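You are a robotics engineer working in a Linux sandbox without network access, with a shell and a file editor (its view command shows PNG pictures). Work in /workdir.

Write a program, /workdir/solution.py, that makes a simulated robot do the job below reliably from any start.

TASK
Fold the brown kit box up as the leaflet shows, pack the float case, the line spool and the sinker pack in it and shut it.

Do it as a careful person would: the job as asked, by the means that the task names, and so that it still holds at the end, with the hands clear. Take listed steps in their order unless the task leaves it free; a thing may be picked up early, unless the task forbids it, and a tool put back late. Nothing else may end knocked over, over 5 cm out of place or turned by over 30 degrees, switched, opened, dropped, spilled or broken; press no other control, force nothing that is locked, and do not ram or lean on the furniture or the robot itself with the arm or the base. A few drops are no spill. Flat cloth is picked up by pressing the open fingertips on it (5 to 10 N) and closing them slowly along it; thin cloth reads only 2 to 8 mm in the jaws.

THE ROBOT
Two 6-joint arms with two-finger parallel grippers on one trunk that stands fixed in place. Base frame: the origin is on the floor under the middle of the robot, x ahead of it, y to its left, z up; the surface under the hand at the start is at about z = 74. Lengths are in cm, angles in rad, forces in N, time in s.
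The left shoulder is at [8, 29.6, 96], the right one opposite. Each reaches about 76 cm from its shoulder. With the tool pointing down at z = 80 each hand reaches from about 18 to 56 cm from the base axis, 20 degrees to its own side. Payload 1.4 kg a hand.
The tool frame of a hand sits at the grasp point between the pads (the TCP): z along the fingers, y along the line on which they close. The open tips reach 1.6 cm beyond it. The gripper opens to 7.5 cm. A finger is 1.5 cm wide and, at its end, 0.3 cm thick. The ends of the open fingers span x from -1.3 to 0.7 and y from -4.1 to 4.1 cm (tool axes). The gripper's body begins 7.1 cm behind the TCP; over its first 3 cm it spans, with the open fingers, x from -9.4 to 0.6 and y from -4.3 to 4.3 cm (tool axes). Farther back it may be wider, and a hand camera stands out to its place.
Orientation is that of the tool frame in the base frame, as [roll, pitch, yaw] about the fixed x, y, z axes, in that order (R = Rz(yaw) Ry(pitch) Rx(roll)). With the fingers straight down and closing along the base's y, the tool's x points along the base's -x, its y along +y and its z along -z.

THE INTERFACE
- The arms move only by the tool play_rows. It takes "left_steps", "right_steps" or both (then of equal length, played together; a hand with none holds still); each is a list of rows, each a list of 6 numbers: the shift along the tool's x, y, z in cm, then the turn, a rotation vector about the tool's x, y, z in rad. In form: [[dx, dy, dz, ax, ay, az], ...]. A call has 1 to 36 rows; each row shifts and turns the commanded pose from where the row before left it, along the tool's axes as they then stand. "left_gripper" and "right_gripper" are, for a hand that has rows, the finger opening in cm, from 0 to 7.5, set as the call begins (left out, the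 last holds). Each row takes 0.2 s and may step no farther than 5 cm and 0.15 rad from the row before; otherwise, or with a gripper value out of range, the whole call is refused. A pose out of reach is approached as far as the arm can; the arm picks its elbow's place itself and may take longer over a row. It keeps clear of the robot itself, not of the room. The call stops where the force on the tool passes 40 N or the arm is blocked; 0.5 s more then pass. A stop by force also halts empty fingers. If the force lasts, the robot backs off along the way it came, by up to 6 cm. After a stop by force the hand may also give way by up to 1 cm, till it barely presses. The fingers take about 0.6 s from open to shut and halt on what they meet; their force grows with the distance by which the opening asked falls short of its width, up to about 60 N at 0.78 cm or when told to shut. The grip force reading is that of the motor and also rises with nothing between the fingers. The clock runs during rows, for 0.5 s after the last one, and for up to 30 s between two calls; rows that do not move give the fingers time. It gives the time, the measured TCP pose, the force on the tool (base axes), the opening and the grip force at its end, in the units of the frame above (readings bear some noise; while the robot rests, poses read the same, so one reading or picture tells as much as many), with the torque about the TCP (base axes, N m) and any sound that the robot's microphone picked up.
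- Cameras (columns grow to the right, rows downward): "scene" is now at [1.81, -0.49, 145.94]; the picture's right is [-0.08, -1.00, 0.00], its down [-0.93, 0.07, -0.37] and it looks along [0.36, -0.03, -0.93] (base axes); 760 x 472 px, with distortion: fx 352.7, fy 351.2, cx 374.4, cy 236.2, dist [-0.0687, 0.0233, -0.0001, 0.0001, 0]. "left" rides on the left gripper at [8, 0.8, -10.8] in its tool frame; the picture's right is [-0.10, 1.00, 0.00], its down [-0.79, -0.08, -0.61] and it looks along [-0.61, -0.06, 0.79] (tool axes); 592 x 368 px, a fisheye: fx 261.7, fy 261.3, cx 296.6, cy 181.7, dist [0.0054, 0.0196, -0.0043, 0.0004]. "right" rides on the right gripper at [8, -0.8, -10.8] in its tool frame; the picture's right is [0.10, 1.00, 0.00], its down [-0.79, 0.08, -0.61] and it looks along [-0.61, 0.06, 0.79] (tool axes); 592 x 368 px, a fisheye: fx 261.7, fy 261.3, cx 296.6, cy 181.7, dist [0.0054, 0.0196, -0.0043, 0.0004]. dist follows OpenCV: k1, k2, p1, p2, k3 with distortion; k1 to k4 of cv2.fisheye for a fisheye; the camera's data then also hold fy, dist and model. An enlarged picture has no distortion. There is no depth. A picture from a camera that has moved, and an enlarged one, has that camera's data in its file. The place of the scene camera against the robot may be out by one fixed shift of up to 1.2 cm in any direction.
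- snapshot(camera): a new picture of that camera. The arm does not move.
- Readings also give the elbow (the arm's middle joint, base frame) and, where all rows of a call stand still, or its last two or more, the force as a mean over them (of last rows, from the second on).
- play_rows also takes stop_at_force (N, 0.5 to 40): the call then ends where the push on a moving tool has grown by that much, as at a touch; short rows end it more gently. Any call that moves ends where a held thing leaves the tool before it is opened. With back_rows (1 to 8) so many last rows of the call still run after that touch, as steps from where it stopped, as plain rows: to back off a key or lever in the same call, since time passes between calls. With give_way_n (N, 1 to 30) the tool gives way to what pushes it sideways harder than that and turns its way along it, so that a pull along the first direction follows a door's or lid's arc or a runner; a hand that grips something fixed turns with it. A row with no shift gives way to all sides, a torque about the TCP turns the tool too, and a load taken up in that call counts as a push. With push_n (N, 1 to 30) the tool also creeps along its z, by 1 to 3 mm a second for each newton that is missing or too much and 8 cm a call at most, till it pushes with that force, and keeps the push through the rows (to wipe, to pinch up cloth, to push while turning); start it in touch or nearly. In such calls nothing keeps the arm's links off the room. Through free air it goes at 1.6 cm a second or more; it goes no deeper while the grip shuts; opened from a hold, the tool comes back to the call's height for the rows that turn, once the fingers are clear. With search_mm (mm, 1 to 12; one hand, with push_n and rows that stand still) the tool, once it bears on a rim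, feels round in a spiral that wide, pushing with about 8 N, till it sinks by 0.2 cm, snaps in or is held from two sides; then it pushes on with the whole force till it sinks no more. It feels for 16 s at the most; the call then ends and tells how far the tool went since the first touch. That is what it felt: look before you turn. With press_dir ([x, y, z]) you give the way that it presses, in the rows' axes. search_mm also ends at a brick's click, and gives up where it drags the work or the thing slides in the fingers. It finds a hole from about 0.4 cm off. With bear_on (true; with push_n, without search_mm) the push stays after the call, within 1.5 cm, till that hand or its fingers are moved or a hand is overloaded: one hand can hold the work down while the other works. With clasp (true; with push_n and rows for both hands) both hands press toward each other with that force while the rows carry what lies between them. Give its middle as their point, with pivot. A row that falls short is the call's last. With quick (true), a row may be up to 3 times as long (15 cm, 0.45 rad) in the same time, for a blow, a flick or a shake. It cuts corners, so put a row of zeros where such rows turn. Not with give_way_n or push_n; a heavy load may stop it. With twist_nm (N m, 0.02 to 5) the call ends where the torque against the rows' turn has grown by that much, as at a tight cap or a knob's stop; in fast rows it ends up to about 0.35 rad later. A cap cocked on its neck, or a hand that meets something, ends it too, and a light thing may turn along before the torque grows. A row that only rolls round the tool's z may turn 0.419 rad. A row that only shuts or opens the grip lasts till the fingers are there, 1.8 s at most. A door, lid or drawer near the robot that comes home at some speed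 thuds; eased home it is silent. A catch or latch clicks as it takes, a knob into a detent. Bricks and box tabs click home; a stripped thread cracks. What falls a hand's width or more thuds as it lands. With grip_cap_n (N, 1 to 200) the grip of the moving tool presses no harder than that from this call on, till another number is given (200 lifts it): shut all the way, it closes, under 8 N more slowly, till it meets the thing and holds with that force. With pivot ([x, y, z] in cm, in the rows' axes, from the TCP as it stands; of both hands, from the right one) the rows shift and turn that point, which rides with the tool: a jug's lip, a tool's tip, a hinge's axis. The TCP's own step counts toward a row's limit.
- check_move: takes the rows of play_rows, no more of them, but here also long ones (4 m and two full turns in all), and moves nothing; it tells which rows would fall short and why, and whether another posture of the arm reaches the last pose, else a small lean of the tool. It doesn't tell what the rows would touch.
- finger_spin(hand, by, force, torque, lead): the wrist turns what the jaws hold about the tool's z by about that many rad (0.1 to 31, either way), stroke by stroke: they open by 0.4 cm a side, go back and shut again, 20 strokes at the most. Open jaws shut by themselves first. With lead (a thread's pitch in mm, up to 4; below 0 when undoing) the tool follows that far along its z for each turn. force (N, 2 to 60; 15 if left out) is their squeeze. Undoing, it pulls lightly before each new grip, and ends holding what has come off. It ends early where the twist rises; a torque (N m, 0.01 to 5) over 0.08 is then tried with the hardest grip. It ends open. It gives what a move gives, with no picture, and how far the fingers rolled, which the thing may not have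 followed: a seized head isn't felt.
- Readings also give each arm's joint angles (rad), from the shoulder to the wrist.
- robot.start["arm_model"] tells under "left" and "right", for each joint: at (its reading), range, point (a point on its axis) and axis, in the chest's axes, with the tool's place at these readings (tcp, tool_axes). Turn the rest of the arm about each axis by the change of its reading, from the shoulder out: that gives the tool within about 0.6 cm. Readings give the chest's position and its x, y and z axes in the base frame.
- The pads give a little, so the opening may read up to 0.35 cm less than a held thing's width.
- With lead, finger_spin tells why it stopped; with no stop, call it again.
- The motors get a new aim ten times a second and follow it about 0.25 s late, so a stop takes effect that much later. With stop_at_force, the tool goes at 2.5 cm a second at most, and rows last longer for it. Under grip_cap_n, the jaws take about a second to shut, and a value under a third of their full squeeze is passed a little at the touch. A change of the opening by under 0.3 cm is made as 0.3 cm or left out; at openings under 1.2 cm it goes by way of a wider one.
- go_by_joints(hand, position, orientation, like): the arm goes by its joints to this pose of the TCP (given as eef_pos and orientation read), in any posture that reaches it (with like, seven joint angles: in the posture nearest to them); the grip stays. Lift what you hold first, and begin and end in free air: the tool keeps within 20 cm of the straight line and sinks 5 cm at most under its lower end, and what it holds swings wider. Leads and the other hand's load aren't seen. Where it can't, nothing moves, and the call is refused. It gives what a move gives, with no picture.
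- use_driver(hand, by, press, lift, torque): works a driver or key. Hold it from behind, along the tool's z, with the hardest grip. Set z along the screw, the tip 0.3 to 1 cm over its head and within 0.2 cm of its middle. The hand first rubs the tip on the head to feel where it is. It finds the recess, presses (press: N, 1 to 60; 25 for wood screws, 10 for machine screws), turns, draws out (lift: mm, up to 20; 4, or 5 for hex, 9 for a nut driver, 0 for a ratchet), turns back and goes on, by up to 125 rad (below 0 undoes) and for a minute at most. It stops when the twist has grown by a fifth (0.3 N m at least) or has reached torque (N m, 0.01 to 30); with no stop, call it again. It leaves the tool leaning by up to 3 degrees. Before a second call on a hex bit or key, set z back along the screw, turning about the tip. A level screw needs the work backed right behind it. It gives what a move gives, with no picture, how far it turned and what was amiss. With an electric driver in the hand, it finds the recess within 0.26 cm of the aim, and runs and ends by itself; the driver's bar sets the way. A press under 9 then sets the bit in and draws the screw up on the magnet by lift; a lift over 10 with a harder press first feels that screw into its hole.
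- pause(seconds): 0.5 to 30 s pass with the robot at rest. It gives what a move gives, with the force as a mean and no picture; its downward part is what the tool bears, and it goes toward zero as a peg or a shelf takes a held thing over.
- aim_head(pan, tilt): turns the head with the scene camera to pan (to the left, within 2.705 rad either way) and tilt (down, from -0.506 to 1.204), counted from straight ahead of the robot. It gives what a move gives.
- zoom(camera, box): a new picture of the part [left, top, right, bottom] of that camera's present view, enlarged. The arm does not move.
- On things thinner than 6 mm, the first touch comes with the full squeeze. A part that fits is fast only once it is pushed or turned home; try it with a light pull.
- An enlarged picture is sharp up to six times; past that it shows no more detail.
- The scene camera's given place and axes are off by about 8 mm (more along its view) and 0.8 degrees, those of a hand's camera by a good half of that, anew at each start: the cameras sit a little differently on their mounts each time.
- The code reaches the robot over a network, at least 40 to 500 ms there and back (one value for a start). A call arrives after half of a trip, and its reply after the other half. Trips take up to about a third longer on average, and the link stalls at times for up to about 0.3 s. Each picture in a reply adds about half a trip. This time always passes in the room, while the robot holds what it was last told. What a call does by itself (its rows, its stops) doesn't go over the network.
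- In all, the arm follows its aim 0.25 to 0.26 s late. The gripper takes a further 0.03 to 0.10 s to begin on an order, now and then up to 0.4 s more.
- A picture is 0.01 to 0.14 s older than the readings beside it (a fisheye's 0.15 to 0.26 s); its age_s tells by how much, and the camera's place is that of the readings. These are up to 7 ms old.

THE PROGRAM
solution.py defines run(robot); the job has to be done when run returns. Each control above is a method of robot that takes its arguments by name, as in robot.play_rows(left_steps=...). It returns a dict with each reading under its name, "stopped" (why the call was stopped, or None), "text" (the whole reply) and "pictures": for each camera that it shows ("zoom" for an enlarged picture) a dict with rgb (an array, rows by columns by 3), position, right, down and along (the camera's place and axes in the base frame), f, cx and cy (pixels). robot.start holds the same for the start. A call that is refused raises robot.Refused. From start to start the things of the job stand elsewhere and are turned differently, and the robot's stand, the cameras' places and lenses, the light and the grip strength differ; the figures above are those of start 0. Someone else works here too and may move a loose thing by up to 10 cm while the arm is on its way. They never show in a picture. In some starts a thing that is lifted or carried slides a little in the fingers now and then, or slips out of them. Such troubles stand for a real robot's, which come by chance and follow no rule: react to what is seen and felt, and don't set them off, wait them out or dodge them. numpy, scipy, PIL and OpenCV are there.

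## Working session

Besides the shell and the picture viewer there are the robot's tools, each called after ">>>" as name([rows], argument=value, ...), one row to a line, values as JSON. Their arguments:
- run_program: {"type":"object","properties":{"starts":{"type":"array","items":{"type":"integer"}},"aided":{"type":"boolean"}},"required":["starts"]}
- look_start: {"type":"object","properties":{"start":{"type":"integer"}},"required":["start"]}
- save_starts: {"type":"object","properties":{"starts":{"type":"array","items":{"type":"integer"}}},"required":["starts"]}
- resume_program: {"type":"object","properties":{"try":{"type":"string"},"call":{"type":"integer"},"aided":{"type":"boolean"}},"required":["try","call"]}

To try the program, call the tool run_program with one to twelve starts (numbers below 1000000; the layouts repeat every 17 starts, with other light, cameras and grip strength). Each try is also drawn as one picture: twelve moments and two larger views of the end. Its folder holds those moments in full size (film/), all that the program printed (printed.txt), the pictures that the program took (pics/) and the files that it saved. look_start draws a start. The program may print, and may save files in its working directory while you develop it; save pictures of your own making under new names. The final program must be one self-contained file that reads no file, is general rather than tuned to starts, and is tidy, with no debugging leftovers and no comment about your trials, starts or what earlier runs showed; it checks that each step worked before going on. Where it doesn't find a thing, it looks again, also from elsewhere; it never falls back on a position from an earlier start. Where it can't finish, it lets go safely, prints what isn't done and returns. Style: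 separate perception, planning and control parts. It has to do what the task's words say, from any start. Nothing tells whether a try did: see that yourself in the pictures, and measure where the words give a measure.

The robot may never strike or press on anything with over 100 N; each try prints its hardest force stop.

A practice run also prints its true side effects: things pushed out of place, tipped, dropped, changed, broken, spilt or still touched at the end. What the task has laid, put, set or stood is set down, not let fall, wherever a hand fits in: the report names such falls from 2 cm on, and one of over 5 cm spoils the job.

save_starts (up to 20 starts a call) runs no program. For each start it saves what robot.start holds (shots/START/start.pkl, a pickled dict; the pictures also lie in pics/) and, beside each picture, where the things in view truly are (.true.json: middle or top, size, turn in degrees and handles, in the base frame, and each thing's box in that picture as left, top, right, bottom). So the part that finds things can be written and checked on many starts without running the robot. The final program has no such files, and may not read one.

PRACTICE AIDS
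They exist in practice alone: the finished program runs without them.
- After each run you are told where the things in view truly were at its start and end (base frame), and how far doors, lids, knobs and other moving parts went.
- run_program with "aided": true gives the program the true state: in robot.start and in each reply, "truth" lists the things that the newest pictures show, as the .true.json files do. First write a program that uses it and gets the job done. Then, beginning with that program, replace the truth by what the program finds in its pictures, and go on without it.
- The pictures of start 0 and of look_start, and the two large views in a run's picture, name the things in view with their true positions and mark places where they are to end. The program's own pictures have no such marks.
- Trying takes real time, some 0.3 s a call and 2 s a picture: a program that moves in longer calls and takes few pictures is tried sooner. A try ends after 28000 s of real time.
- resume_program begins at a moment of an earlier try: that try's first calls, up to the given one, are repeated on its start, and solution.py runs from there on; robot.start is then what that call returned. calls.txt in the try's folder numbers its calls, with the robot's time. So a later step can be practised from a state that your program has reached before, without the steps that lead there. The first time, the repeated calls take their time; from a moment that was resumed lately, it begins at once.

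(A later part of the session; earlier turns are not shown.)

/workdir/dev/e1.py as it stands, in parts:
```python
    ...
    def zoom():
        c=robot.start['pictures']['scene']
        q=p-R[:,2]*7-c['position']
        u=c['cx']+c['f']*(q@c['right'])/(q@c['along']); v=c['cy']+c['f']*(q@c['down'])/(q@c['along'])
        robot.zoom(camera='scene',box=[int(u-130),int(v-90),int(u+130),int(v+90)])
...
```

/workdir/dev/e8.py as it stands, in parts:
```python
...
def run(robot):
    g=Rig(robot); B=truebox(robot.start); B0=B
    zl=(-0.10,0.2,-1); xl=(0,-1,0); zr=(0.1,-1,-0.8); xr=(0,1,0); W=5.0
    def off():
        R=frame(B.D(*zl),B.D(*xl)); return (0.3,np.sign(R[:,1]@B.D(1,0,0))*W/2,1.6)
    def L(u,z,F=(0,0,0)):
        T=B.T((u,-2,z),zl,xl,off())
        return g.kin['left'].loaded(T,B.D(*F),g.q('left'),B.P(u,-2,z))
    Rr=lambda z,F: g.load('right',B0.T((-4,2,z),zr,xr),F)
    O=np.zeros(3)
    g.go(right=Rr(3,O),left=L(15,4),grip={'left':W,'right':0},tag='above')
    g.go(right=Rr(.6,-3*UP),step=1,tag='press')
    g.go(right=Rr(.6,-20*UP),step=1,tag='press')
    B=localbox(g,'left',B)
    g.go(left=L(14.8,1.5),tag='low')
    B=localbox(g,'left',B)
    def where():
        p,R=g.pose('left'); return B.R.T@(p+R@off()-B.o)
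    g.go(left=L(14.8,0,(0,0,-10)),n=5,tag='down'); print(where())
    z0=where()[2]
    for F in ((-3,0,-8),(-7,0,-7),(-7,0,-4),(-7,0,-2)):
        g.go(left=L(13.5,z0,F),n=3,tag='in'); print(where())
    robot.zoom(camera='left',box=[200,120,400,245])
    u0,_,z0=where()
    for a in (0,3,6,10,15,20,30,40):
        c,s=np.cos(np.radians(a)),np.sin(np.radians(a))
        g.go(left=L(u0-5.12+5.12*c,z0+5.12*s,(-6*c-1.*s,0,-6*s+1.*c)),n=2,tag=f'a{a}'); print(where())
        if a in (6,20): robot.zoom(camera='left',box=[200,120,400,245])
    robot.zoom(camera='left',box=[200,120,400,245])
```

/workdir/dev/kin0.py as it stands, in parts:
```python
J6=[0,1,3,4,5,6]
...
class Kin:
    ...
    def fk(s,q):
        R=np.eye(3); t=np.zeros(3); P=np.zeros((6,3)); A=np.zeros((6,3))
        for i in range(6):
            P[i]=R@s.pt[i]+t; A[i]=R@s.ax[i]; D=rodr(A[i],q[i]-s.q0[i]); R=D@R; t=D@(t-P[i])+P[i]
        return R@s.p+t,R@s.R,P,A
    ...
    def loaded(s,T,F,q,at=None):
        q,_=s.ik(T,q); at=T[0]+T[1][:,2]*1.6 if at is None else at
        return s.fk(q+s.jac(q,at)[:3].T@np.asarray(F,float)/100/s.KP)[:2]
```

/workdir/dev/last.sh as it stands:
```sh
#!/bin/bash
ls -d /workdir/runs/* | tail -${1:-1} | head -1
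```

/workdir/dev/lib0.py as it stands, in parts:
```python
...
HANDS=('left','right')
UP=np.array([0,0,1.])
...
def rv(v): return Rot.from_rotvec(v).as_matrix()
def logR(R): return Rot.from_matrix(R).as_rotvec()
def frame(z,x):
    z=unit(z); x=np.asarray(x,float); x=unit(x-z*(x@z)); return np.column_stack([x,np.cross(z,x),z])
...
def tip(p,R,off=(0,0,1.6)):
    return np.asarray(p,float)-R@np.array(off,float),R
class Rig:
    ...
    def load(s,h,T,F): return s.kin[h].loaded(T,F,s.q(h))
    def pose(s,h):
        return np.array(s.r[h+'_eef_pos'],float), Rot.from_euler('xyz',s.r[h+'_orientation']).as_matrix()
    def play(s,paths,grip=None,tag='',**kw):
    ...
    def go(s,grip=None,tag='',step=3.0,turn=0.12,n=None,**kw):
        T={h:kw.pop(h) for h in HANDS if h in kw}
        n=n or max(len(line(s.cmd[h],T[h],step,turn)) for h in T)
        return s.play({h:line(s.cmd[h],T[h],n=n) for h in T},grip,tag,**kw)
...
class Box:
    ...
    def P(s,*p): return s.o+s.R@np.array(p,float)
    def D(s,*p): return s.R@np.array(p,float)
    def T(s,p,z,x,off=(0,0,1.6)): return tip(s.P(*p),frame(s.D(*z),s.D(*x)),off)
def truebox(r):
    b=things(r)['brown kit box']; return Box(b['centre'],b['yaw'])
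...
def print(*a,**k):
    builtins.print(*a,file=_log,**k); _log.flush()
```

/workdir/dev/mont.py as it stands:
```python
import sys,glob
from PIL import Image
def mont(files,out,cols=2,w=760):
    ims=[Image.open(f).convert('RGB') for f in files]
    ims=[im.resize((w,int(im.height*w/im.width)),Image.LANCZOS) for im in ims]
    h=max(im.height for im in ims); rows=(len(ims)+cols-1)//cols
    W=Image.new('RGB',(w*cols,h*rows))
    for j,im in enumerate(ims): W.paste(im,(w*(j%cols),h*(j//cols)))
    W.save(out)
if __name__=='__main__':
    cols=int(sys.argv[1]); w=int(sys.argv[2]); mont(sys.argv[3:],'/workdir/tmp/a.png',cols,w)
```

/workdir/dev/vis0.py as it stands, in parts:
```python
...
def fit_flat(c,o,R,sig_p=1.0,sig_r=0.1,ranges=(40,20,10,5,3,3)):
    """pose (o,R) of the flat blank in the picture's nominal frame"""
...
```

View /workdir/tmp/a.png

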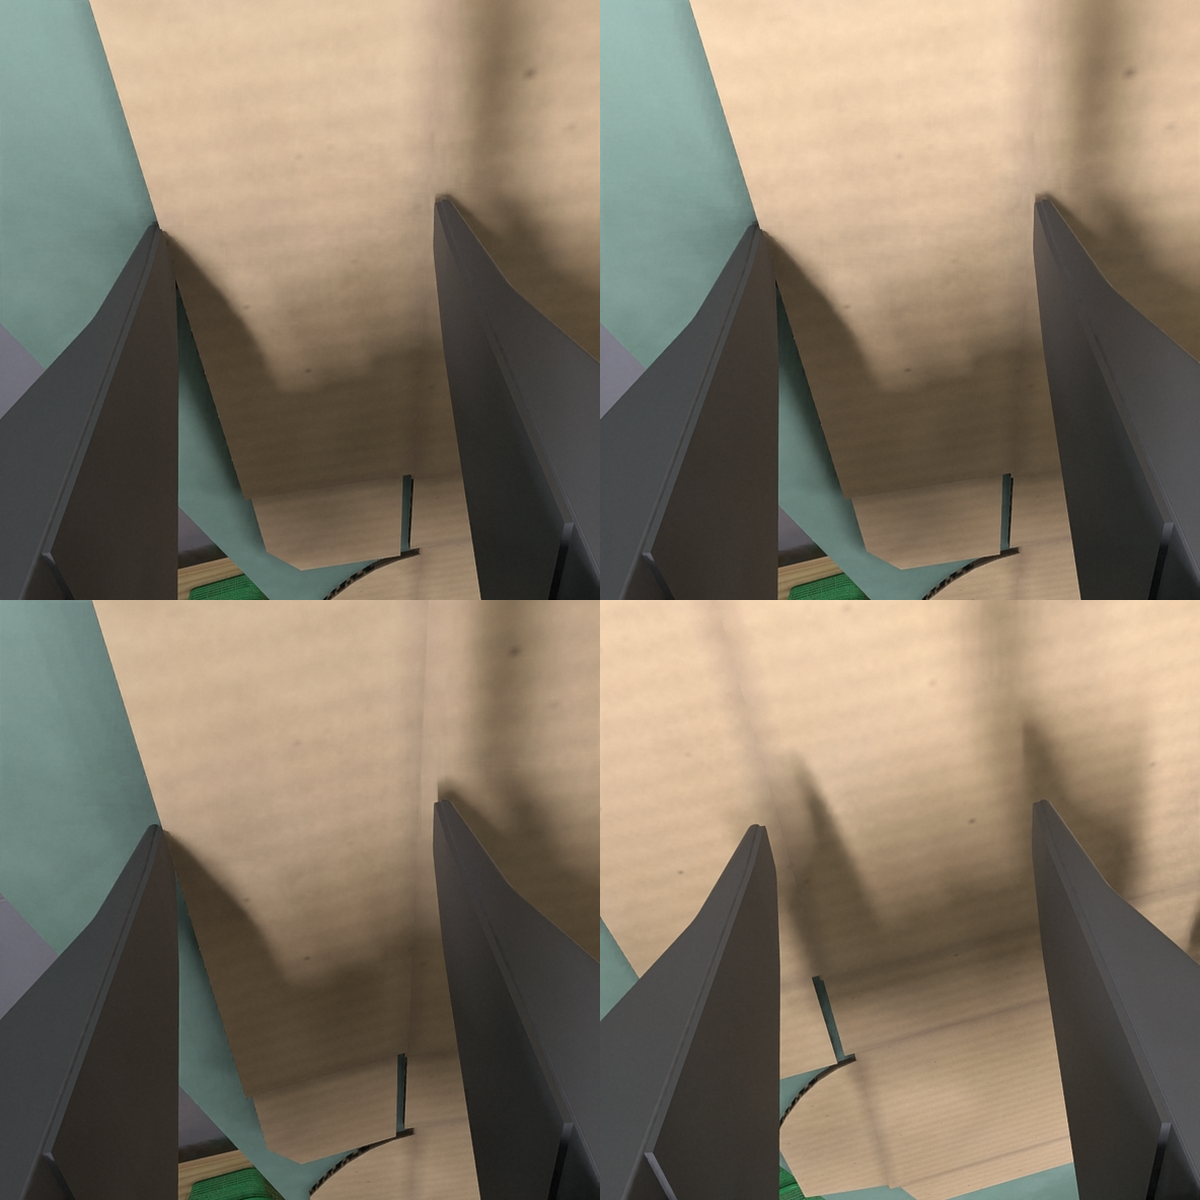

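```bash
cd /workdir; python3 - <<'EOF'
s=open('dev/e8.py').read()
s=s.replace("zl=(-0.10,0.2,-1)","zl=(-0.12,0.08,-1)").replace("zr=(0.1,-1,-0.8)","zr=(0.2,-1,-0.7)").replace("Rr(.6,-20*UP)","Rr(.6,-31*UP)").replace("(-4,2,z)","(-3,1,z)")
s=s.replace("((-3,0,-8),(-7,0,-7),(-7,0,-4),(-7,0,-2))","((-3,0,-8),(-7,0,-7),(-12,0,-6))")
s=s.replace("(0,3,6,10,15,20,30,40)","(0,5,10,15,20,25,30,40,50)").replace("(-6*c-1.*s,0,-6*s+1.*c)","(-13*c-f*s,0,-13*s+f*c)").replace("        c,s=np.cos","        f=min(1+a*.3,4); c,s=np.cos")
s=s.replace("if a in (6,20)","if a in (15,30)").replace("print(where())","print(where(),g.r['left_ft_force'])")
open('dev/e8.py','w').write(s)
EOF
cat dev/lib0.py dev/start0.py dev/kin0.py dev/vis0.py dev/e8.py > solution.py
```

```text
(no output)
```

>>> run_program(starts=[3], aided=true)

```text
start 3: the program ran to its end; ended at 25 s after 23 calls; force stops 0; side effects: kit box is still touched; picture: runs/016_start3/film.png
truly, at the start (base frame, cm): brown kit box middle [42.4, -0.3, 74.1], turned 169.0 degrees; float case middle [44.1, 27.2, 74.9], turned 6.0 degrees; brown kit box inside top [42.4, -0.4, 74.3], turned 169.0 degrees; line spool middle [57.7, 24.4, 74.8], turned -103.0 degrees; sinker pack middle [47.7, -41.4, 74.9], turned -96.0 degrees; brown kit box right back ear middle [29.3, -8.5, 74.1], turned to 0.0 degrees (shut 90.0, open 0.0); brown kit box back wall middle [40.3, -10.8, 74.1], turned to -0.0 degrees (shut 90.0, open 0.0); brown kit box right lid wing middle [28.2, -19.1, 74.1], turned to 0.0 degrees (shut 90.0, open 0.0); brown kit box right side middle [31.4, 2.0, 74.1], turned to 0.0 degrees (shut 90.0, open 0.0); brown kit box lid middle [38.2, -20.8, 74.1], turned to 0.0 degrees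 (shut 90.0, open 0.0); brown kit box left back ear middle [51.3, -13.0, 74.1], turned to 0.0 degrees (shut 90.0, open 0.0); brown kit box left lid wing middle [48.1, -23.1, 74.1], turned to 0.0 degrees (shut 90.0, open 0.0); brown kit box lid flap middle [36.3, -30.3, 74.1], turned to 0.0 degrees (shut 90.0, open 0.0); brown kit box left side middle [53.4, -2.5, 74.1], turned to 0.0 degrees (shut 90.0, open 0.0); brown kit box right front ear middle [33.6, 12.5, 74.1], turned to -0.0 degrees (shut 90.0, open 0.0); brown kit box front wall middle [44.5, 10.2, 74.1], turned to -0.0 degrees (shut 90.0, open 0.0)
truly, at the end (base frame, cm): brown kit box middle [43.1, -0.4, 74.1], turned 167.0 degrees; float case middle [44.1, 27.2, 74.9], turned 6.0 degrees; brown kit box inside top [43.1, -0.6, 74.3], turned 167.0 degrees; line spool middle [57.7, 24.4, 74.8], turned -103.0 degrees; sinker pack middle [47.7, -41.4, 74.9], turned -96.0 degrees; brown kit box back wall middle [40.7, -10.9, 74.1], turned to 0.0 degrees (shut 90.0, open 0.0); brown kit box left side middle [54.0, -2.9, 74.2], turned to 0.0 degrees (shut 90.0, open 0.0); brown kit box right side middle [32.2, 2.1, 74.2], turned to 0.2 degrees (shut 90.0, open 0.0); brown kit box left back ear middle [51.7, -13.3, 74.2], turned to 0.0 degrees (shut 90.0, open 0.0); brown kit box front wall middle [45.5, 10.0, 74.2], turned to 0.2 degrees (shut 90.0, open 0.0); brown kit box right front ear middle [34.6, 12.5, 74.2], turned to 0.8 degrees (shut 90.0, open 0.0); brown kit box wall top middle [46.1, 12.9, 74.2], turned to 0.0 degrees (shut 90.0, open 0.0); brown kit box left front ear middle [56.4, 7.6, 74.2], turned to 0.1 degrees (shut 90.0, open 0.0); brown kit box right back ear middle [29.8, -8.4, 74.2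], turned to 0.2 degrees (shut 90.0, open 0.0); brown kit box inner wall middle [46.7, 15.6, 74.2], turned to 0.0 degrees (shut 90.0, open 0.0); brown kit box lid middle [38.5, -20.8, 74.2], turned to -0.0 degrees (shut 90.0, open 0.0)
truly, parts that move: brown kit box right back ear turns from 90 (shut) to 0 (open) degrees: 0 at the start, 0 to 0.2 on the way, 0.2 at the end; brown kit box back wall turns from 90 (shut) to 0 (open) degrees: -0 at the start, -0 to -0 on the way, 0 at the end; brown kit box right lid wing turns from 90 (shut) to 0 (open) degrees: 0 at the start, 0 to 0 on the way, 0 at the end; brown kit box right side turns from 90 (shut) to 0 (open) degrees: 0 at the start, 0 to 0.8 on the way, 0.2 at the end; brown kit box lid turns from 90 (shut) to 0 (open) degrees: 0 at the start, 0 to 0 on the way, -0 at the end; brown kit box left back ear turns from 90 (shut) to 0 (open) degrees: 0 at the start, 0 to 0 on the way, 0 at the end; brown kit box left lid wing turns from 90 (shut) to 0 (open) degrees: 0 at the start, 0 to 0 on the way, 0 at the end; brown kit box lid flap turns from 90 (shut) to 0 (open) degrees: 0 at the start, 0 to 0 on the way, 0 at the end
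```

```bash
cd /workdir; D=$(dev/last.sh); cut -c1-170 $D/log.txt; python3 dev/mont.py 4 380 $D/pics/*zoom.png
```

```text
above t=4.0 |l [30.3 3.8 78.3] e[-0.2 0.1 -0.0] F[-1 1 0] w5.0 |r [45.1 -1.9 77.1] e[-0.1 -0.0 0.1] F[-2 -1 2] w0.0   B[42.4 -0.3 74.1]169/0
press t=5.5 |r [45.4 -1.9 74.9] e[0.9 0.7 1.7] F[-2 -1 5] w0.0   B[42.4 -0.3 74.1]169/0
press t=9.3 |r [43.9 -2.5 73.5] e[8.3 8.3 10.4] F[0 -1 31] w0.0   B[42.4 -0.3 74.1]169/0
fit [-0.04  0.31  0.58] [-1.01  0.23  1.33] 128
low t=10.2 |l [30.5 3.6 76.5] e[-0.0 -0.2 0.2] F[1 -0 1] w5.0   B[42.4 -0.3 74.1]169/0
fit [ 0.12  0.11 -0.14] [-0.13  0.08  0.29] 120
down t=12.0 |l [29.8 4.3 74.3] e[0.4 -0.4 1.3] F[1 -1 8] w5.0   B[42.4 -0.3 74.1]169/0
[15.68 -2.34 -0.37] [0.6, -0.6, 8.2]
in t=13.2 |l [30.1 4.3 74.2] e[-2.8 1.0 0.7] F[-5 -1 9] w5.0   B[42.4 -0.3 74.1]169/0
[15.41 -2.41 -0.36] [-5.3, -0.9, 9.2]
in t=14.6 |l [31.8 4.0 74.4] e[-4.0 2.0 -0.4] F[-5 1 7] w5.0   B[42.4 -0.3 74.1]169/0
[13.68 -2.34 -0.29] [-5.4, 0.6, 6.9]
in t=15.8 |l [32.1 3.9 74.5] e[-7.0 3.4 -2.3] F[-10 2 4] w5.1   B[42.4 -0.3 74.1]169/0
[13.34 -2.34 -0.25] [-9.7, 1.5, 4.4]
a0 t=16.8 |l [32.9 3.9 74.8] e[-7.8 4.0 -4.2] F[-10 4 -0] w5.1  rs=1 B[43.1 -0.4 74.1]167/0
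[12.54 -2.42 -0.04] [-10.2, 3.6, -0.1]
a5 t=17.8 |l [40.7 -0.7 79.8] e[-0.5 -0.4 0.0] F[1 -2 -0] w5.0  rfe=1 B[43.1 -0.4 74.1]167/0
[3.81 1.1  4.15] [0.9, -1.6, -0.1]
a10 t=18.8 |l [41.2 -0.4 80.0] e[-0.3 0.0 -0.5] F[-0 0 -0] w5.0  rfe=1 B[43.1 -0.4 74.1]167/0
[3.35 0.65 4.32] [-0.1, 0.3, -0.4]
a15 t=19.7 |l [41.3 -0.4 80.2] e[-0.3 -0.0 -0.4] F[-0 -0 -0] w5.0  rfe=1 B[43.1 -0.4 74.1]167/0
[3.3  0.62 4.53] [-0.1, -0.5, -0.3]
a20 t=20.8 |l [41.4 -0.3 80.4] e[-0.2 -0.1 -0.4] F[-0 -1 0] w5.0  rfe=1 B[43.1 -0.4 74.1]167/0
[3.23 0.52 4.74] [-0.5, -0.6, 0.5]
a25 t=21.8 |l [41.4 -0.1 80.4] e[-0.2 -0.0 -0.4] F[0 1 -0] w5.0  rfe=1 B[43.1 -0.4 74.1]167/0
[3.3  0.38 4.8 ] [0.4, 0.8, -0.3]
a30 t=22.7 |l [41.2 0.0 80.4] e[-0.3 -0.0 -0.4] F[-0 -1 -0] w5.0  rfe=1 B[43.1 -0.4 74.1]167/0
[3.45 0.25 4.81] [-0.5, -0.8, -0.1]
a40 t=23.8 |l [41.2 0.3 80.6] e[-0.1 -0.0 0.0] F[-0 -0 -0] w5.0  rfe=1 B[43.1 -0.4 74.1]167/0
[ 3.6  -0.01  5.08] [-0.2, -0.2, -0.1]
a50 t=24.8 |l [40.8 0.6 80.4] e[-0.1 -0.1 0.2] F[-2 1 0] w5.0  rfe=1 B[43.1 -0.4 74.1]167/0
[ 4.   -0.33  4.95] [-1.5, 0.7, 0.0]
```

View /workdir/tmp/a.png

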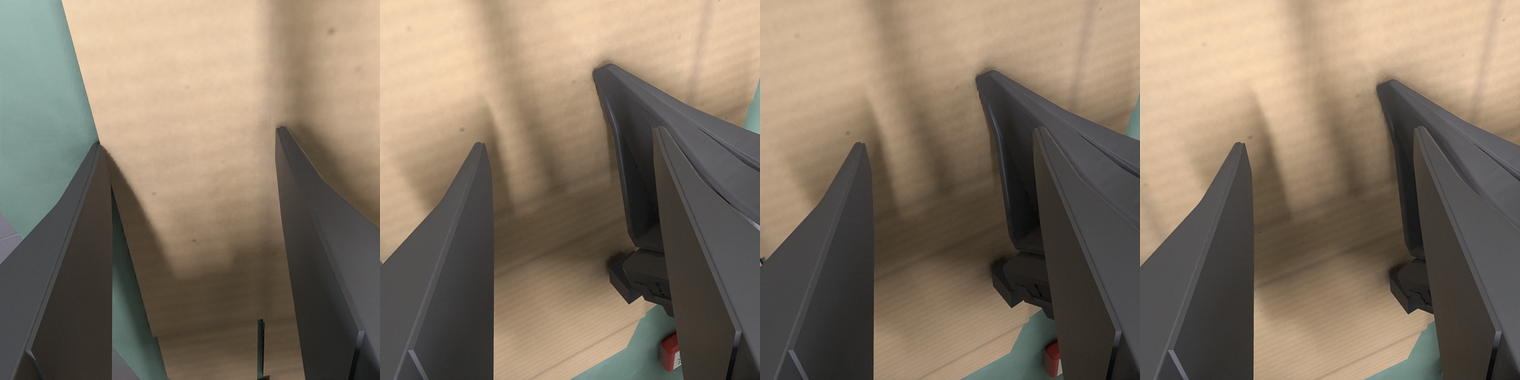

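```bash
cd /workdir; cat > dev/e9.py <<'EOF'
def localbox(g,h,B):
    c=g.robot.snapshot(camera=h)['pictures'][h]
    o,R,q=fit_flat(c,B.o,B.R); print('fit',o-B.o,np.degrees(logR(R@B.R.T)),q['n'])
    N=Box((0,0),0); N.o,N.R=o,R; return N
def run(robot):
    g=Rig(robot); B=truebox(robot.start); V=4.0
    def Rt(t): return rv(B.D(0,-1,0)*np.radians(t))@frame(B.D(0,0,-1),B.D(0,-1,0))
    def off(f,w): return (0.05,f*np.sign(Rt(0)[:,1]@B.D(1,0,0))*w/2,1.6)
    def S(f,u,z,t,w,F=(0,0,0)):
        a=B.P(u,V,z); return g.kin['left'].loaded(tip(a,Rt(t),off(f,w)),B.D(*F),g.q('left'),a)
    def where():
        p,R=g.pose('left'); w=g.r['left_gripper_width']; a,b=[B.R.T@(p+R@off(f,w)-B.o) for f in (-1,1)]
        print('     A',a,'B',b,'tilt %.1f'%np.degrees(np.arcsin((b-a)[2]/w)),'w',w,'grip',g.r['left_finger_force']); return a,b
    g.go(right=(np.array([30,-35,100.]),g.cmd['right'][1]),left=S(1,14.8,5,-6,7.5),grip={'left':7.5},tag='above')
    B=localbox(g,'left',B)
    g.go(left=S(1,14.4,1.2,-6,7.5),tag='low'); where()
    B=localbox(g,'left',B)
    g.go(left=S(1,14.4,-0.3,-6,7.5,(-1,0,-5)),n=4,tag='down'); z0=where()[1][2]
    g.go(left=S(1,12.8,z0,-6,7.5,(-3,0,-5)),n=5,tag='push'); a,b=where()
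    robot.zoom(camera='left',box=[170,130,270,192])
    uA=a[0]; w=7.5
    g.go(left=S(-1,uA,z0+.3,-7,7.5,(0,0,-26)),n=5,tag='press'); where()
    robot.zoom(camera='left',box=[170,130,270,192])
    for t in (-5,-3,-1,1,3,6,10,15,20,25,30,35,40):
        if g.r['left_finger_force']<14: w-=0.3
        g.go(left=S(-1,uA,z0+.3,t,g.r['left_gripper_width'],(0,0,-28)),n=2,grip={'left':w},tag=f't{t}'); where()
        if t in (1,10,25): robot.zoom(camera='left',box=[170,130,270,192])
    g.go(left=S(-1,uA,z0+.3,40,7.5,(0,0,-20)),n=4,grip={'left':7.5},tag='open')
    robot.snapshot(camera='left')
EOF
cat dev/lib0.py dev/start0.py dev/kin0.py dev/vis0.py dev/e9.py > solution.py
```

```text
(no output)
```

>>> run_program(starts=[3], aided=true)

```text
start 3: the program crashed; ended at 21 s after 23 calls; force stops 2, the hardest at 50 N; side effects: kit box is still touched; picture: runs/017_start3/film.png
truly, at the start (base frame, cm): brown kit box middle [42.4, -0.3, 74.1], turned 169.0 degrees; float case middle [44.1, 27.2, 74.9], turned 6.0 degrees; brown kit box inside top [42.4, -0.4, 74.3], turned 169.0 degrees; line spool middle [57.7, 24.4, 74.8], turned -103.0 degrees; sinker pack middle [47.7, -41.4, 74.9], turned -96.0 degrees; brown kit box right back ear middle [29.3, -8.5, 74.1], turned to 0.0 degrees (shut 90.0, open 0.0); brown kit box back wall middle [40.3, -10.8, 74.1], turned to -0.0 degrees (shut 90.0, open 0.0); brown kit box right lid wing middle [28.2, -19.1, 74.1], turned to 0.0 degrees (shut 90.0, open 0.0); brown kit box right side middle [31.4, 2.0, 74.1], turned to 0.0 degrees (shut 90.0, open 0.0); brown kit box lid middle [38.2, -20.8, 74.1], turned to 0.0 degrees (shut 90.0, open 0.0); brown kit box left back ear middle [51.3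, -13.0, 74.1], turned to 0.0 degrees (shut 90.0, open 0.0); brown kit box left lid wing middle [48.1, -23.1, 74.1], turned to 0.0 degrees (shut 90.0, open 0.0); brown kit box lid flap middle [36.3, -30.3, 74.1], turned to 0.0 degrees (shut 90.0, open 0.0); brown kit box left side middle [53.4, -2.5, 74.1], turned to 0.0 degrees (shut 90.0, open 0.0); brown kit box right front ear middle [33.6, 12.5, 74.1], turned to -0.0 degrees (shut 90.0, open 0.0); brown kit box front wall middle [44.5, 10.2, 74.1], turned to -0.0 degrees (shut 90.0, open 0.0)
truly, at the end (base frame, cm): brown kit box middle [43.1, -0.5, 74.1], turned 169.0 degrees; float case middle [44.1, 27.2, 74.9], turned 6.0 degrees; brown kit box inside top [43.0, -0.7, 74.3], turned 169.0 degrees; line spool middle [57.7, 24.4, 74.8], turned -103.0 degrees; sinker pack middle [47.7, -41.4, 74.9], turned -96.0 degrees; brown kit box right side middle [32.1, 1.6, 74.2], turned to 0.2 degrees (shut 90.0, open 0.0); brown kit box right back ear middle [30.0, -8.8, 74.2], turned to 0.1 degrees (shut 90.0, open 0.0); brown kit box back wall middle [41.0, -11.1, 74.2], turned to 0.0 degrees (shut 90.0, open 0.0); brown kit box right front ear middle [34.2, 12.2, 74.2], turned to 0.1 degrees (shut 90.0, open 0.0); brown kit box right lid wing middle [29.0, -19.4, 74.2], turned to 0.0 degrees (shut 90.0, open 0.0); brown kit box front wall middle [45.1, 10.0, 74.2], turned to 0.1 degrees (shut 90.0, open 0.0); brown kit box lid middle [39.0, -21.1, 74.2], turned to -0.0 degrees (shut 90.0, open 0.0); brown kit box wall top middle [45.7, 12.8, 74.2], turned to -0.0 degrees (shut 90.0, open 0.0); brown kit box left side middle [54.1, -2.7, 74.2], turned to 0.0 degrees (shut 90.0, open 0.0); brown kit box left back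 ear middle [52.0, -13.2, 74.2], turned to 0.1 degrees (shut 90.0, open 0.0); brown kit box inner wall middle [46.3, 15.6, 74.2], turned to -0.0 degrees (shut 90.0, open 0.0)
truly, parts that move: brown kit box right back ear turns from 90 (shut) to 0 (open) degrees: 0 at the start, 0 to 0.1 on the way, 0.1 at the end; brown kit box back wall turns from 90 (shut) to 0 (open) degrees: -0 at the start, -0 to -0 on the way, 0 at the end; brown kit box right lid wing turns from 90 (shut) to 0 (open) degrees: 0 at the start, 0 to 0 on the way, 0 at the end; brown kit box right side turns from 90 (shut) to 0 (open) degrees: 0 at the start, -0.4 to 10.6 on the way, 0.2 at the end; brown kit box lid turns from 90 (shut) to 0 (open) degrees: 0 at the start, 0 to 0 on the way, -0 at the end; brown kit box left back ear turns from 90 (shut) to 0 (open) degrees: 0 at the start, 0 to 0.1 on the way, 0.1 at the end; brown kit box left lid wing turns from 90 (shut) to 0 (open) degrees: 0 at the start, 0 to 0 on the way, 0 at the end; brown kit box lid flap turns from 90 (shut) to 0 (open) degrees: 0 at the start, 0 to 0 on the way, 0 at the end
Traceback (most recent call last):
  File "solution.py", line 187, in run
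    g.go(left=S(-1,uA,z0+.3,t,g.r['left_gripper_width'],(0,0,-28)),n=2,grip={'left':w},tag=f't{t}'); where()
    ~~~~^^^^^^^^^^^^^^^^^^^^^^^^^^^^^^^^^^^^^^^^^^^^^^^^^^^^^^^^^^^^^^^^^^^^^^^^^^^^^^^^^^^^^^^^^^^
  File "solution.py", line 55, in go
    return s.play({h:line(s.cmd[h],T[h],n=n) for h in T},grip,tag,**kw)
           ~~~~~~^^^^^^^^^^^^^^^^^^^^^^^^^^^^^^^^^^^^^^^^^^^^^^^^^^^^^^
  File "solution.py", line 38, in play
    s.r=s.robot.play_rows(**a)
        ~~~~~~~~~~~~~~~~~^^^^^
Refused: row 1 steps farther than a row can; nothing moved
```

```bash
cd /workdir; D=$(dev/last.sh); cut -c1-170 $D/log.txt; python3 dev/mont.py 5 300 $D/pics/*zoom.png
```

```text
above t=4.3 |l [30.6 -2.2 79.4] e[-0.1 -0.0 0.0] F[-1 1 0] w7.5 |r [30.1 -35.2 98.2] e[0.1 -0.2 -0.2] F[-0 -0 1] w7.5   B[42.4 -0.3 74.1]169/0
fit [-0.29  0.34  0.56] [-0.73  0.46  1.33] 129
low t=5.4 |l [31.0 -2.4 76.5] e[0.0 -0.2 0.3] F[0 -1 -0] w7.5   B[42.4 -0.3 74.1]169/0
     A [6.86 4.24 2.27] B [14.32  4.2   1.46] tilt -6.2 w 7.5 grip 0.1
fit [0.19 0.2  0.02] [-0.43 -0.21  0.43] 121
down t=6.9 |l [31.3 -2.3 74.7] e[-0.1 -0.2 0.8] F[-0 -0 5] w7.5   B[42.4 -0.3 74.1]169/0
     A [6.73 4.26 0.42] B [14.18  4.24 -0.44] tilt -6.5 w 7.5 grip 0.2
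push t=8.5 |l [31.9 -2.3 74.5] e[-2.3 0.6 0.4] F[-4 -1 6] w7.5   B[42.6 -0.3 74.2]168/0
     A [6.1  4.13 0.1 ] B [13.57  4.13 -0.52] tilt -4.8 w 7.5 grip 0.2
press t=10.2 |l [31.0 -2.3 74.1] e[5.7 -4.1 6.2] F[7 -1 29] w7.4   B[42.6 -0.3 74.2]168/0
     A [ 7.    4.32 -0.4 ] B [14.4   4.24 -0.86] tilt -3.6 w 7.41 grip 0.1
t-5 t=11.3 |l [31.1 -2.3 73.9] e[5.8 -4.0 6.3] F[6 -0 28] w7.4   B[42.6 -0.3 74.2]168/0
     A [ 6.98  4.26 -0.73] B [14.42  4.22 -0.87] tilt -1.0 w 7.44 grip 0.0
t-3 t=12.3 |l [31.1 -2.3 73.9] e[5.4 -3.7 6.2] F[-2 0 26] w7.1  rs=1 B[42.6 -0.3 74.1]168/0
     A [ 7.15  4.25 -0.76] B [14.26  4.2  -0.78] tilt -0.1 w 7.11 grip 10.9
t-1 t=13.2 |l [31.2 -2.2 74.1] e[4.9 -3.3 6.3] F[-1 -1 26] w6.9  rs=2 B[42.7 -0.3 74.1]168/0
     A [ 7.12  4.15 -0.66] B [14.02  4.13 -0.57] tilt 0.7 w 6.9 grip 15.1
t1 t=14.2 |l [31.2 -2.2 74.2] e[4.4 -3.0 6.4] F[-2 0 26] w6.9  rs=4 B[42.7 -0.3 74.1]168/0
     A [ 7.09  4.17 -0.66] B [13.95  4.15 -0.39] tilt 2.3 w 6.87 grip 14.6
t3 t=15.3 |l [31.3 -2.3 74.4] e[4.0 -2.7 6.6] F[-2 -0 25] w6.9  rs=7 B[42.7 -0.3 74.1]168/0
     A [ 7.01  4.2  -0.58] B [13.86  4.18 -0.07] tilt 4.2 w 6.87 grip 14.4
t6 t=16.2 |l [31.4 -2.3 74.5] e[3.4 -2.2 6.7] F[-3 1 27] w6.8  rs=11 B[42.7 -0.3 74.1]168/0
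     A [ 6.97  4.19 -0.57] B [13.76  4.18  0.22] tilt 6.6 w 6.84 grip 12.7
t10 t=17.1 |l [31.5 -1.9 75.2] e[0.0 0.0 0.0] F[0 -1 0] w6.3 stopped in row 2 (left hand): the force on the tool passed its limit at 40 N (the readings are from after the
     A [7.14 3.74 0.18] B [13.42  3.78  0.91] tilt 6.6 w 6.33 grip 0.0
t15 t=18.3 |l [31.5 -2.3 75.1] e[0.8 -0.7 7.7] F[-2 2 29] w6.0   B[42.9 -0.4 74.1]168/0
     A [ 7.45  4.21 -0.5 ] B [13.14  4.2   1.31] tilt 17.6 w 5.97 grip 0.2
t20 t=19.3 |l [31.8 -2.4 75.3] e[-0.4 0.0 8.4] F[-2 1 28] w5.5   B[42.9 -0.4 74.1]168/0
     A [ 7.4   4.23 -0.45] B [12.52  4.24  1.68] tilt 22.6 w 5.55 grip 0.0
t25 t=20.4 |l [31.9 -2.5 76.0] e[0.0 0.0 0.0] F[0 -0 2] w5.6 stopped in row 2 (left hand): the force on the tool passed its limit at 50 N (the readings are from after the
     A [7.29 4.2  0.13] B [12.39  4.43  2.52] tilt 25.1 w 5.64 grip 0.1
```

View /workdir/tmp/a.png

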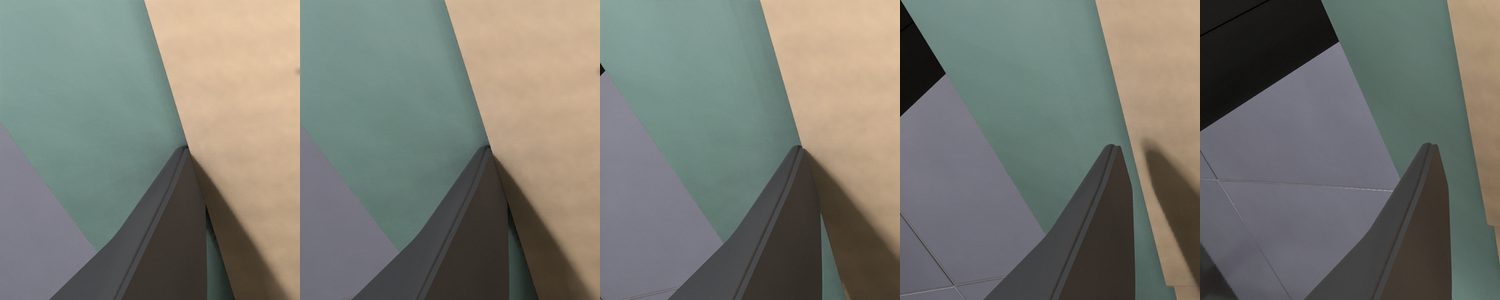

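```bash
cd /workdir; python3 - <<'EOF'
s=open('dev/e9.py').read()
a=s.index("    robot.zoom(camera='left',box=[170,130,270,192])\n    uA")
s=s[:a]+'''    uA=a[0]; w=7.5; N=23
    g.go(left=S(-1,uA,z0+.3,-6,7.5,(0,0,-N)),n=5,tag='press'); where()
    for t in (-4,-2,0):
        if g.r['left_finger_force']<8: w-=0.3
        g.go(left=S(-1,uA,z0+.3,t,g.r['left_gripper_width'],(0,0,-N)),n=2,grip={'left':w},tag=f't{t}'); where()
    for t in (2,5,8,11,14,18,22,26,30,35,40):
        g.go(left=S(-1,uA,z0+.3,t,g.r['left_gripper_width']-.1,(0,0,-N)),n=3,grip={'left':0},grip_cap_n=13,tag=f't{t}'); where()
        if t in (8,14,22,35): robot.zoom(camera='left',box=[170,130,270,192])
        if g.r['stopped'] or g.r['left_gripper_width']<3: break
    g.play({'left':[g.cmd['left']]*4},grip={'left':7.5},tag='open')
    robot.snapshot(camera='left')
'''
open('dev/e9.py','w').write(s)
EOF
cat dev/lib0.py dev/start0.py dev/kin0.py dev/vis0.py dev/e9.py > solution.py
```

```text
(no output)
```

>>> run_program(starts=[3], aided=true)

```text
start 3: the program ran to its end; ended at 27 s after 22 calls; force stops 0; side effects: none; picture: runs/018_start3/film.png
truly, at the start (base frame, cm): brown kit box middle [42.4, -0.3, 74.1], turned 169.0 degrees; float case middle [44.1, 27.2, 74.9], turned 6.0 degrees; brown kit box inside top [42.4, -0.4, 74.3], turned 169.0 degrees; line spool middle [57.7, 24.4, 74.8], turned -103.0 degrees; sinker pack middle [47.7, -41.4, 74.9], turned -96.0 degrees; brown kit box right back ear middle [29.3, -8.5, 74.1], turned to 0.0 degrees (shut 90.0, open 0.0); brown kit box back wall middle [40.3, -10.8, 74.1], turned to -0.0 degrees (shut 90.0, open 0.0); brown kit box right lid wing middle [28.2, -19.1, 74.1], turned to 0.0 degrees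 (shut 90.0, open 0.0); brown kit box right side middle [31.4, 2.0, 74.1], turned to 0.0 degrees (shut 90.0, open 0.0); brown kit box lid middle [38.2, -20.8, 74.1], turned to 0.0 degrees (shut 90.0, open 0.0); brown kit box left back ear middle [51.3, -13.0, 74.1], turned to 0.0 degrees (shut 90.0, open 0.0); brown kit box left lid wing middle [48.1, -23.1, 74.1], turned to 0.0 degrees (shut 90.0, open 0.0); brown kit box lid flap middle [36.3, -30.3, 74.1], turned to 0.0 degrees (shut 90.0, open 0.0); brown kit box left side middle [53.4, -2.5, 74.1], turned to 0.0 degrees (shut 90.0, open 0.0); brown kit box right front ear middle [33.6, 12.5, 74.1], turned to -0.0 degrees (shut 90.0, open 0.0); brown kit box front wall middle [44.5, 10.2, 74.1], turned to -0.0 degrees (shut 90.0, open 0.0)
truly, at the end (base frame, cm): brown kit box middle [43.2, -1.1, 74.2], turned 170.0 degrees; float case middle [44.1, 27.2, 74.9], turned 6.0 degrees; brown kit box inside top [43.1, -1.2, 74.3], turned 170.0 degrees; line spool middle [57.7, 24.4, 74.8], turned -103.0 degrees; sinker pack middle [47.7, -41.4, 74.9], turned -96.0 degrees; brown kit box right side middle [32.1, 0.9, 74.4], turned to 5.9 degrees (shut 90.0, open 0.0); brown kit box right back ear middle [30.3, -9.6, 74.4], turned to 0.0 degrees (shut 90.0, open 0.0); brown kit box back wall middle [41.3, -11.6, 74.2], turned to 0.0 degrees (shut 90.0, open 0.0); brown kit box right front ear middle [34.1, 11.5, 74.4], turned to 0.0 degrees (shut 90.0, open 0.0); brown kit box right lid wing middle [29.4, -20.2, 74.2], turned to 0.0 degrees (shut 90.0, open 0.0); brown kit box front wall middle [45.1, 9.5, 74.2], turned to 0.2 degrees (shut 90.0, open 0.0); brown kit box lid middle [39.4, -21.7, 74.2], turned to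 -0.0 degrees (shut 90.0, open 0.0); brown kit box wall top middle [45.6, 12.3, 74.2], turned to 0.0 degrees (shut 90.0, open 0.0); brown kit box left side middle [54.2, -3.1, 74.2], turned to 0.1 degrees (shut 90.0, open 0.0); brown kit box left back ear middle [52.3, -13.6, 74.2], turned to 0.1 degrees (shut 90.0, open 0.0); brown kit box inner wall middle [46.1, 15.1, 74.2], turned to 0.0 degrees (shut 90.0, open 0.0)
truly, parts that move: brown kit box right back ear turns from 90 (shut) to 0 (open) degrees: 0 at the start, 0 to 0 on the way, 0 at the end; brown kit box back wall turns from 90 (shut) to 0 (open) degrees: -0 at the start, -0 to -0 on the way, 0 at the end; brown kit box right lid wing turns from 90 (shut) to 0 (open) degrees: 0 at the start, 0 to 0 on the way, 0 at the end; brown kit box right side turns from 90 (shut) to 0 (open) degrees: 0 at the start, 0 to 22.5 on the way, 5.9 at the end; brown kit box lid turns from 90 (shut) to 0 (open) degrees: 0 at the start, 0 to 0 on the way, -0 at the end; brown kit box left back ear turns from 90 (shut) to 0 (open) degrees: 0 at the start, 0 to 0.1 on the way, 0.1 at the end; brown kit box left lid wing turns from 90 (shut) to 0 (open) degrees: 0 at the start, 0 to 0 on the way, 0 at the end; brown kit box lid flap turns from 90 (shut) to 0 (open) degrees: 0 at the start, 0 to 0 on the way, 0 at the end
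solution.py:174: RuntimeWarning: invalid value encountered in scalar divide
  print('     A',a,'B',b,'tilt %.1f'%np.degrees(np.arcsin((b-a)[2]/w)),'w',w,'grip',g.r['left_finger_force']); return a,b
```

```bash
cd /workdir; D=$(dev/last.sh); cut -c1-170 $D/log.txt | tail -n +7; python3 dev/mont.py 5 300 $D/pics/*zoom.png
```

```text
     A [6.66 4.23 0.43] B [14.11  4.19 -0.44] tilt -6.7 w 7.5 grip 0.2
push t=8.3 |l [31.7 -2.2 74.4] e[-2.5 0.6 0.5] F[-4 0 4] w7.5   B[42.4 -0.3 74.1]169/0
     A [6.26 4.15 0.14] B [13.73  4.12 -0.45] tilt -4.6 w 7.5 grip 0.2
press t=9.9 |l [30.8 -2.2 74.0] e[4.8 -3.4 5.5] F[7 -2 24] w7.4   B[42.4 -0.3 74.1]169/0
     A [ 7.11  4.28 -0.43] B [14.54  4.23 -0.76] tilt -2.6 w 7.44 grip 0.0
t-4 t=11.0 |l [31.0 -2.2 74.0] e[4.6 -3.2 5.4] F[-1 2 23] w7.3   B[42.4 -0.3 74.1]169/0
     A [ 6.96  4.32 -0.49] B [14.31  4.27 -0.66] tilt -1.4 w 7.35 grip 8.8
t-2 t=12.0 |l [31.1 -2.3 74.1] e[4.3 -3.0 5.4] F[0 1 22] w7.3  rs=1 B[42.4 -0.3 74.1]169/0
     A [ 6.89  4.38 -0.44] B [14.24  4.32 -0.54] tilt -0.8 w 7.35 grip 8.4
t0 t=12.9 |l [31.2 -2.2 74.2] e[4.1 -2.7 5.3] F[-1 -1 21] w7.3  rs=2 B[42.4 -0.3 74.1]169/0
     A [ 6.74  4.21 -0.45] B [14.09  4.2  -0.44] tilt 0.1 w 7.35 grip 8.6
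t2 t=14.6 |l [31.3 -2.2 74.3] e[3.7 -2.4 5.4] F[-2 0 21] w7.3  rs=6 B[42.4 -0.3 74.1]169/0
     A [ 6.72  4.2  -0.45] B [14.04  4.18 -0.15] tilt 2.3 w 7.32 grip 15.9
t5 t=16.0 |l [31.3 -2.2 74.5] e[3.2 -2.0 5.5] F[-2 1 23] w7.3  rs=9 B[42.4 -0.3 74.1]169/0
     A [ 6.69  4.21 -0.42] B [13.96  4.19  0.19] tilt 4.8 w 7.29 grip 14.4
t8 t=17.2 |l [31.4 -2.2 74.7] e[2.6 -1.6 5.7] F[-3 0 21] w7.3  rs=14 B[42.4 -0.3 74.1]169/0
     A [ 6.68  4.19 -0.37] B [13.87  4.18  0.66] tilt 8.2 w 7.26 grip 11.9
t11 t=18.4 |l [31.5 -2.2 74.9] e[2.1 -1.2 5.9] F[-1 0 21] w7.2  rs=19 B[42.4 -0.3 74.1]169/0
     A [ 6.63  4.17 -0.36] B [13.69  4.16  1.04] tilt 11.2 w 7.2 grip 10.2
t14 t=20.1 |l [31.5 -2.2 75.1] e[1.4 -0.8 6.2] F[-1 -0 22] w7.0  rs=22 B[42.4 -0.3 74.1]169/0
     A [ 6.72  4.2  -0.32] B [13.56  4.2   1.4 ] tilt 14.1 w 7.05 grip 10.6
t18 t=23.1 |l [32.9 -2.6 74.7] e[1.8 -0.7 6.0] F[4 -1 20] w3.1  rs=6 B[42.1 -0.3 74.1]169/0
     A [ 7.18  4.44 -0.29] B [10.18  4.39  0.57] tilt 16.1 w 3.12 grip 0.1
t22 t=24.6 |l [34.4 -3.0 74.3] e[-0.4 0.4 7.2] F[3 -1 22] w0.0  rs=6 B[41.9 -0.3 74.1]169/0
     A [ 7.14  4.51 -0.28] B [ 7.14  4.51 -0.28] tilt nan w 0.0 grip 0.1
open t=27.0 |l [32.4 -3.5 76.4] e[0.0 0.0 0.0] F[-1 -1 0] w7.5 stopped in row 4 (left hand): the arm was blocked (hand on something outside); the commanded pose is now th
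```

View /workdir/tmp/a.png

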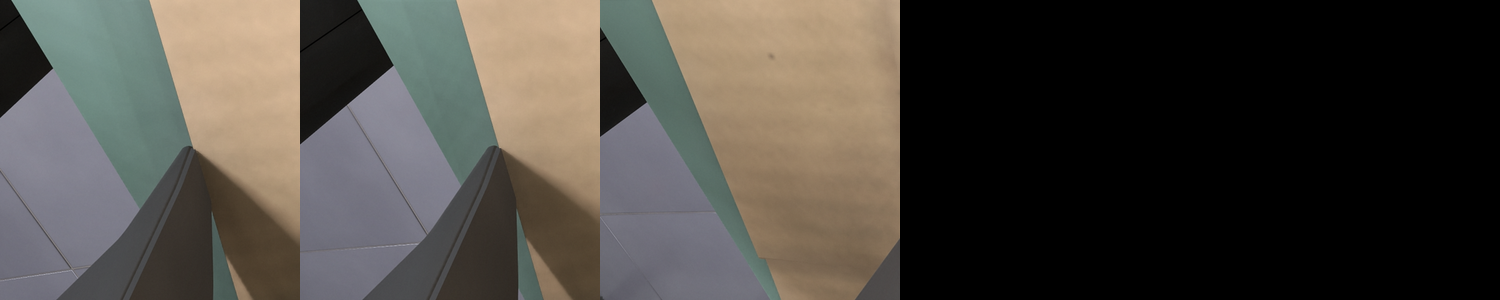

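```bash
cd /workdir; cat > dev/t5.py <<'EOF'
import pickle,sys
exec(open('dev/lib0.py').read().split('import builtins')[0]); exec(open('dev/kin0.py').read())
st=pickle.load(open('shots/3/start.pkl','rb'))
print({k:(v if k not in('pictures','text','truth','arm_model') else '..') for k,v in st.items()}.keys())
for h in HANDS:
    K=Kin(st,h); print(h,K.lim.T, K.q0)
    p,R,P,A=K.fk(np.zeros(6)); print(p,R,P,A,sep='\n')
K=Kin(st,'left')
H=pickle.load(open('runs/018_start3/hist.pkl','rb'))
for c,r in H[::3]:
    p,R,_,_=K.fk(np.array(r['left_joint angles'])[J6]); print(p-r['left_eef_pos'],np.degrees(logR(R@Rot.from_euler('xyz',r['left_orientation']).as_matrix().T)),r['left_joint angles'])
print(H[-1][1]['text'][:600])
EOF
python3 dev/t5.py
```

```text
dict_keys(['stopped', 'text', 'clock', 'left_eef_pos', 'left_orientation', 'left_ft_force', 'left_moment', 'left_gripper_width', 'left_finger_force', 'left_joint angles', 'left_elbow', 'right_eef_pos', 'right_orientation', 'right_ft_force', 'right_moment', 'right_gripper_width', 'right_finger_force', 'right_joint angles', 'right_elbow', 'chest position', 'chest axes', 'head pan, tilt', 'pictures', 'arm_model'])
left [[-2.58 -1.54  0.03 -1.54  0.03 -2.06]
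 [ 3.02  2.06  3.05  1.54  3.11  2.06]] [-0.61  0.09  1.61  1.43  1.59 -0.61]
[  6.39  13.38 154.3 ]
[[ 1.  0.  0.]
 [ 0.  0. -1.]
 [-0.  1.  0.]]
[[  5.98  30.01  91.91]
 [  7.98  30.01  96.  ]
 [  7.98  30.01 122.4 ]
 [  1.98  30.01 146.9 ]
 [ -1.97  30.01 154.3 ]
 [  1.98  26.48 154.3 ]]
[[ 0.  0. -1.]
 [-0.  1.  0.]
 [-0.  1.  0.]
 [-0.  1. -0.]
 [-1. -0.  0.]
 [-0.  1. -0.]]
right [[-2.58 -1.54  0.03 -1.54  0.03 -2.06]
 [ 3.02  2.06  3.05  1.54  3.11  2.06]] [0.59 0.37 1.5  1.27 1.58 0.59]
[  6.4  -13.35 154.3 ]
[[ 1.  0. -0.]
 [ 0. -0.  1.]
 [ 0. -1. -0.]]
[[  6.   -29.99  91.91]
 [  8.   -29.99  96.  ]
 [  8.01 -29.99 122.4 ]
 [  2.   -29.99 146.9 ]
 [ -1.95 -29.99 154.3 ]
 [  2.   -26.46 154.31]]
[[ 0.  0.  1.]
 [-0.  1.  0.]
 [-0.  1.  0.]
 [-0.  1.  0.]
 [ 1.  0.  0.]
 [-0.  1. -0.]]
[-0.02  0.03 -0.01] [0.04 0.04 0.09] [1.025, 0.705, 0.0, 1.566, 0.799, 1.646, -0.738]
[-0.01  0.06 -0.01] [-0.01  0.01 -0.02] [0.988, 0.831, 0.0, 1.555, 0.696, 1.613, -0.745]
[-0.02  0.02 -0.05] [0.01 0.09 0.04] [0.977, 0.859, 0.0, 1.513, 0.745, 1.553, -0.759]
[0.02 0.04 0.  ] [-0.02 -0.03  0.09] [0.946, 0.929, 0.0, 1.365, 0.904, 1.497, -0.787]
[ 0.02  0.04 -0.04] [ 0.03 -0.08  0.01] [0.901, 1.061, 0.0, 1.107, 1.157, 1.395, -0.848]
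[ 0.01  0.04 -0.02] [-0.01 -0.06 -0.04] [0.853, 1.344, 0.0, 0.534, 1.557, 1.276, -0.845]
clock: 27.0
left_eef_pos: [33.04, -3.57, 77.88]
left_orientation: [-2.728, 0.016, 1.492]
left_ft_force: [-0.7, -0.9, 0.2]
left_mean force: [-8.65, 5.81, 28.23]
left_moment: [0.01, 0.02, 0.03]
left_gripper_width: 7.47
left_finger_force: 0.0
left_joint angles: [0.853, 1.344, 0.0, 0.534, 1.557, 1.276, -0.845]
left_elbow: [24.21, 9.1, 101.89]
right_eef_pos: [30.17, -35.19, 99.77]
right_orientation: [-3.127, 0.014, -3.14]
right_ft_force: [-0.7, -0.4, 0.1]
right_mean force: [-0.21, 0.03, -0.12]
right_moment: [-0.01, 0.05, 0.0]
right_gripper_width: 7.5
right_finger_force: 0.1
right_joint angles: [-0.
```

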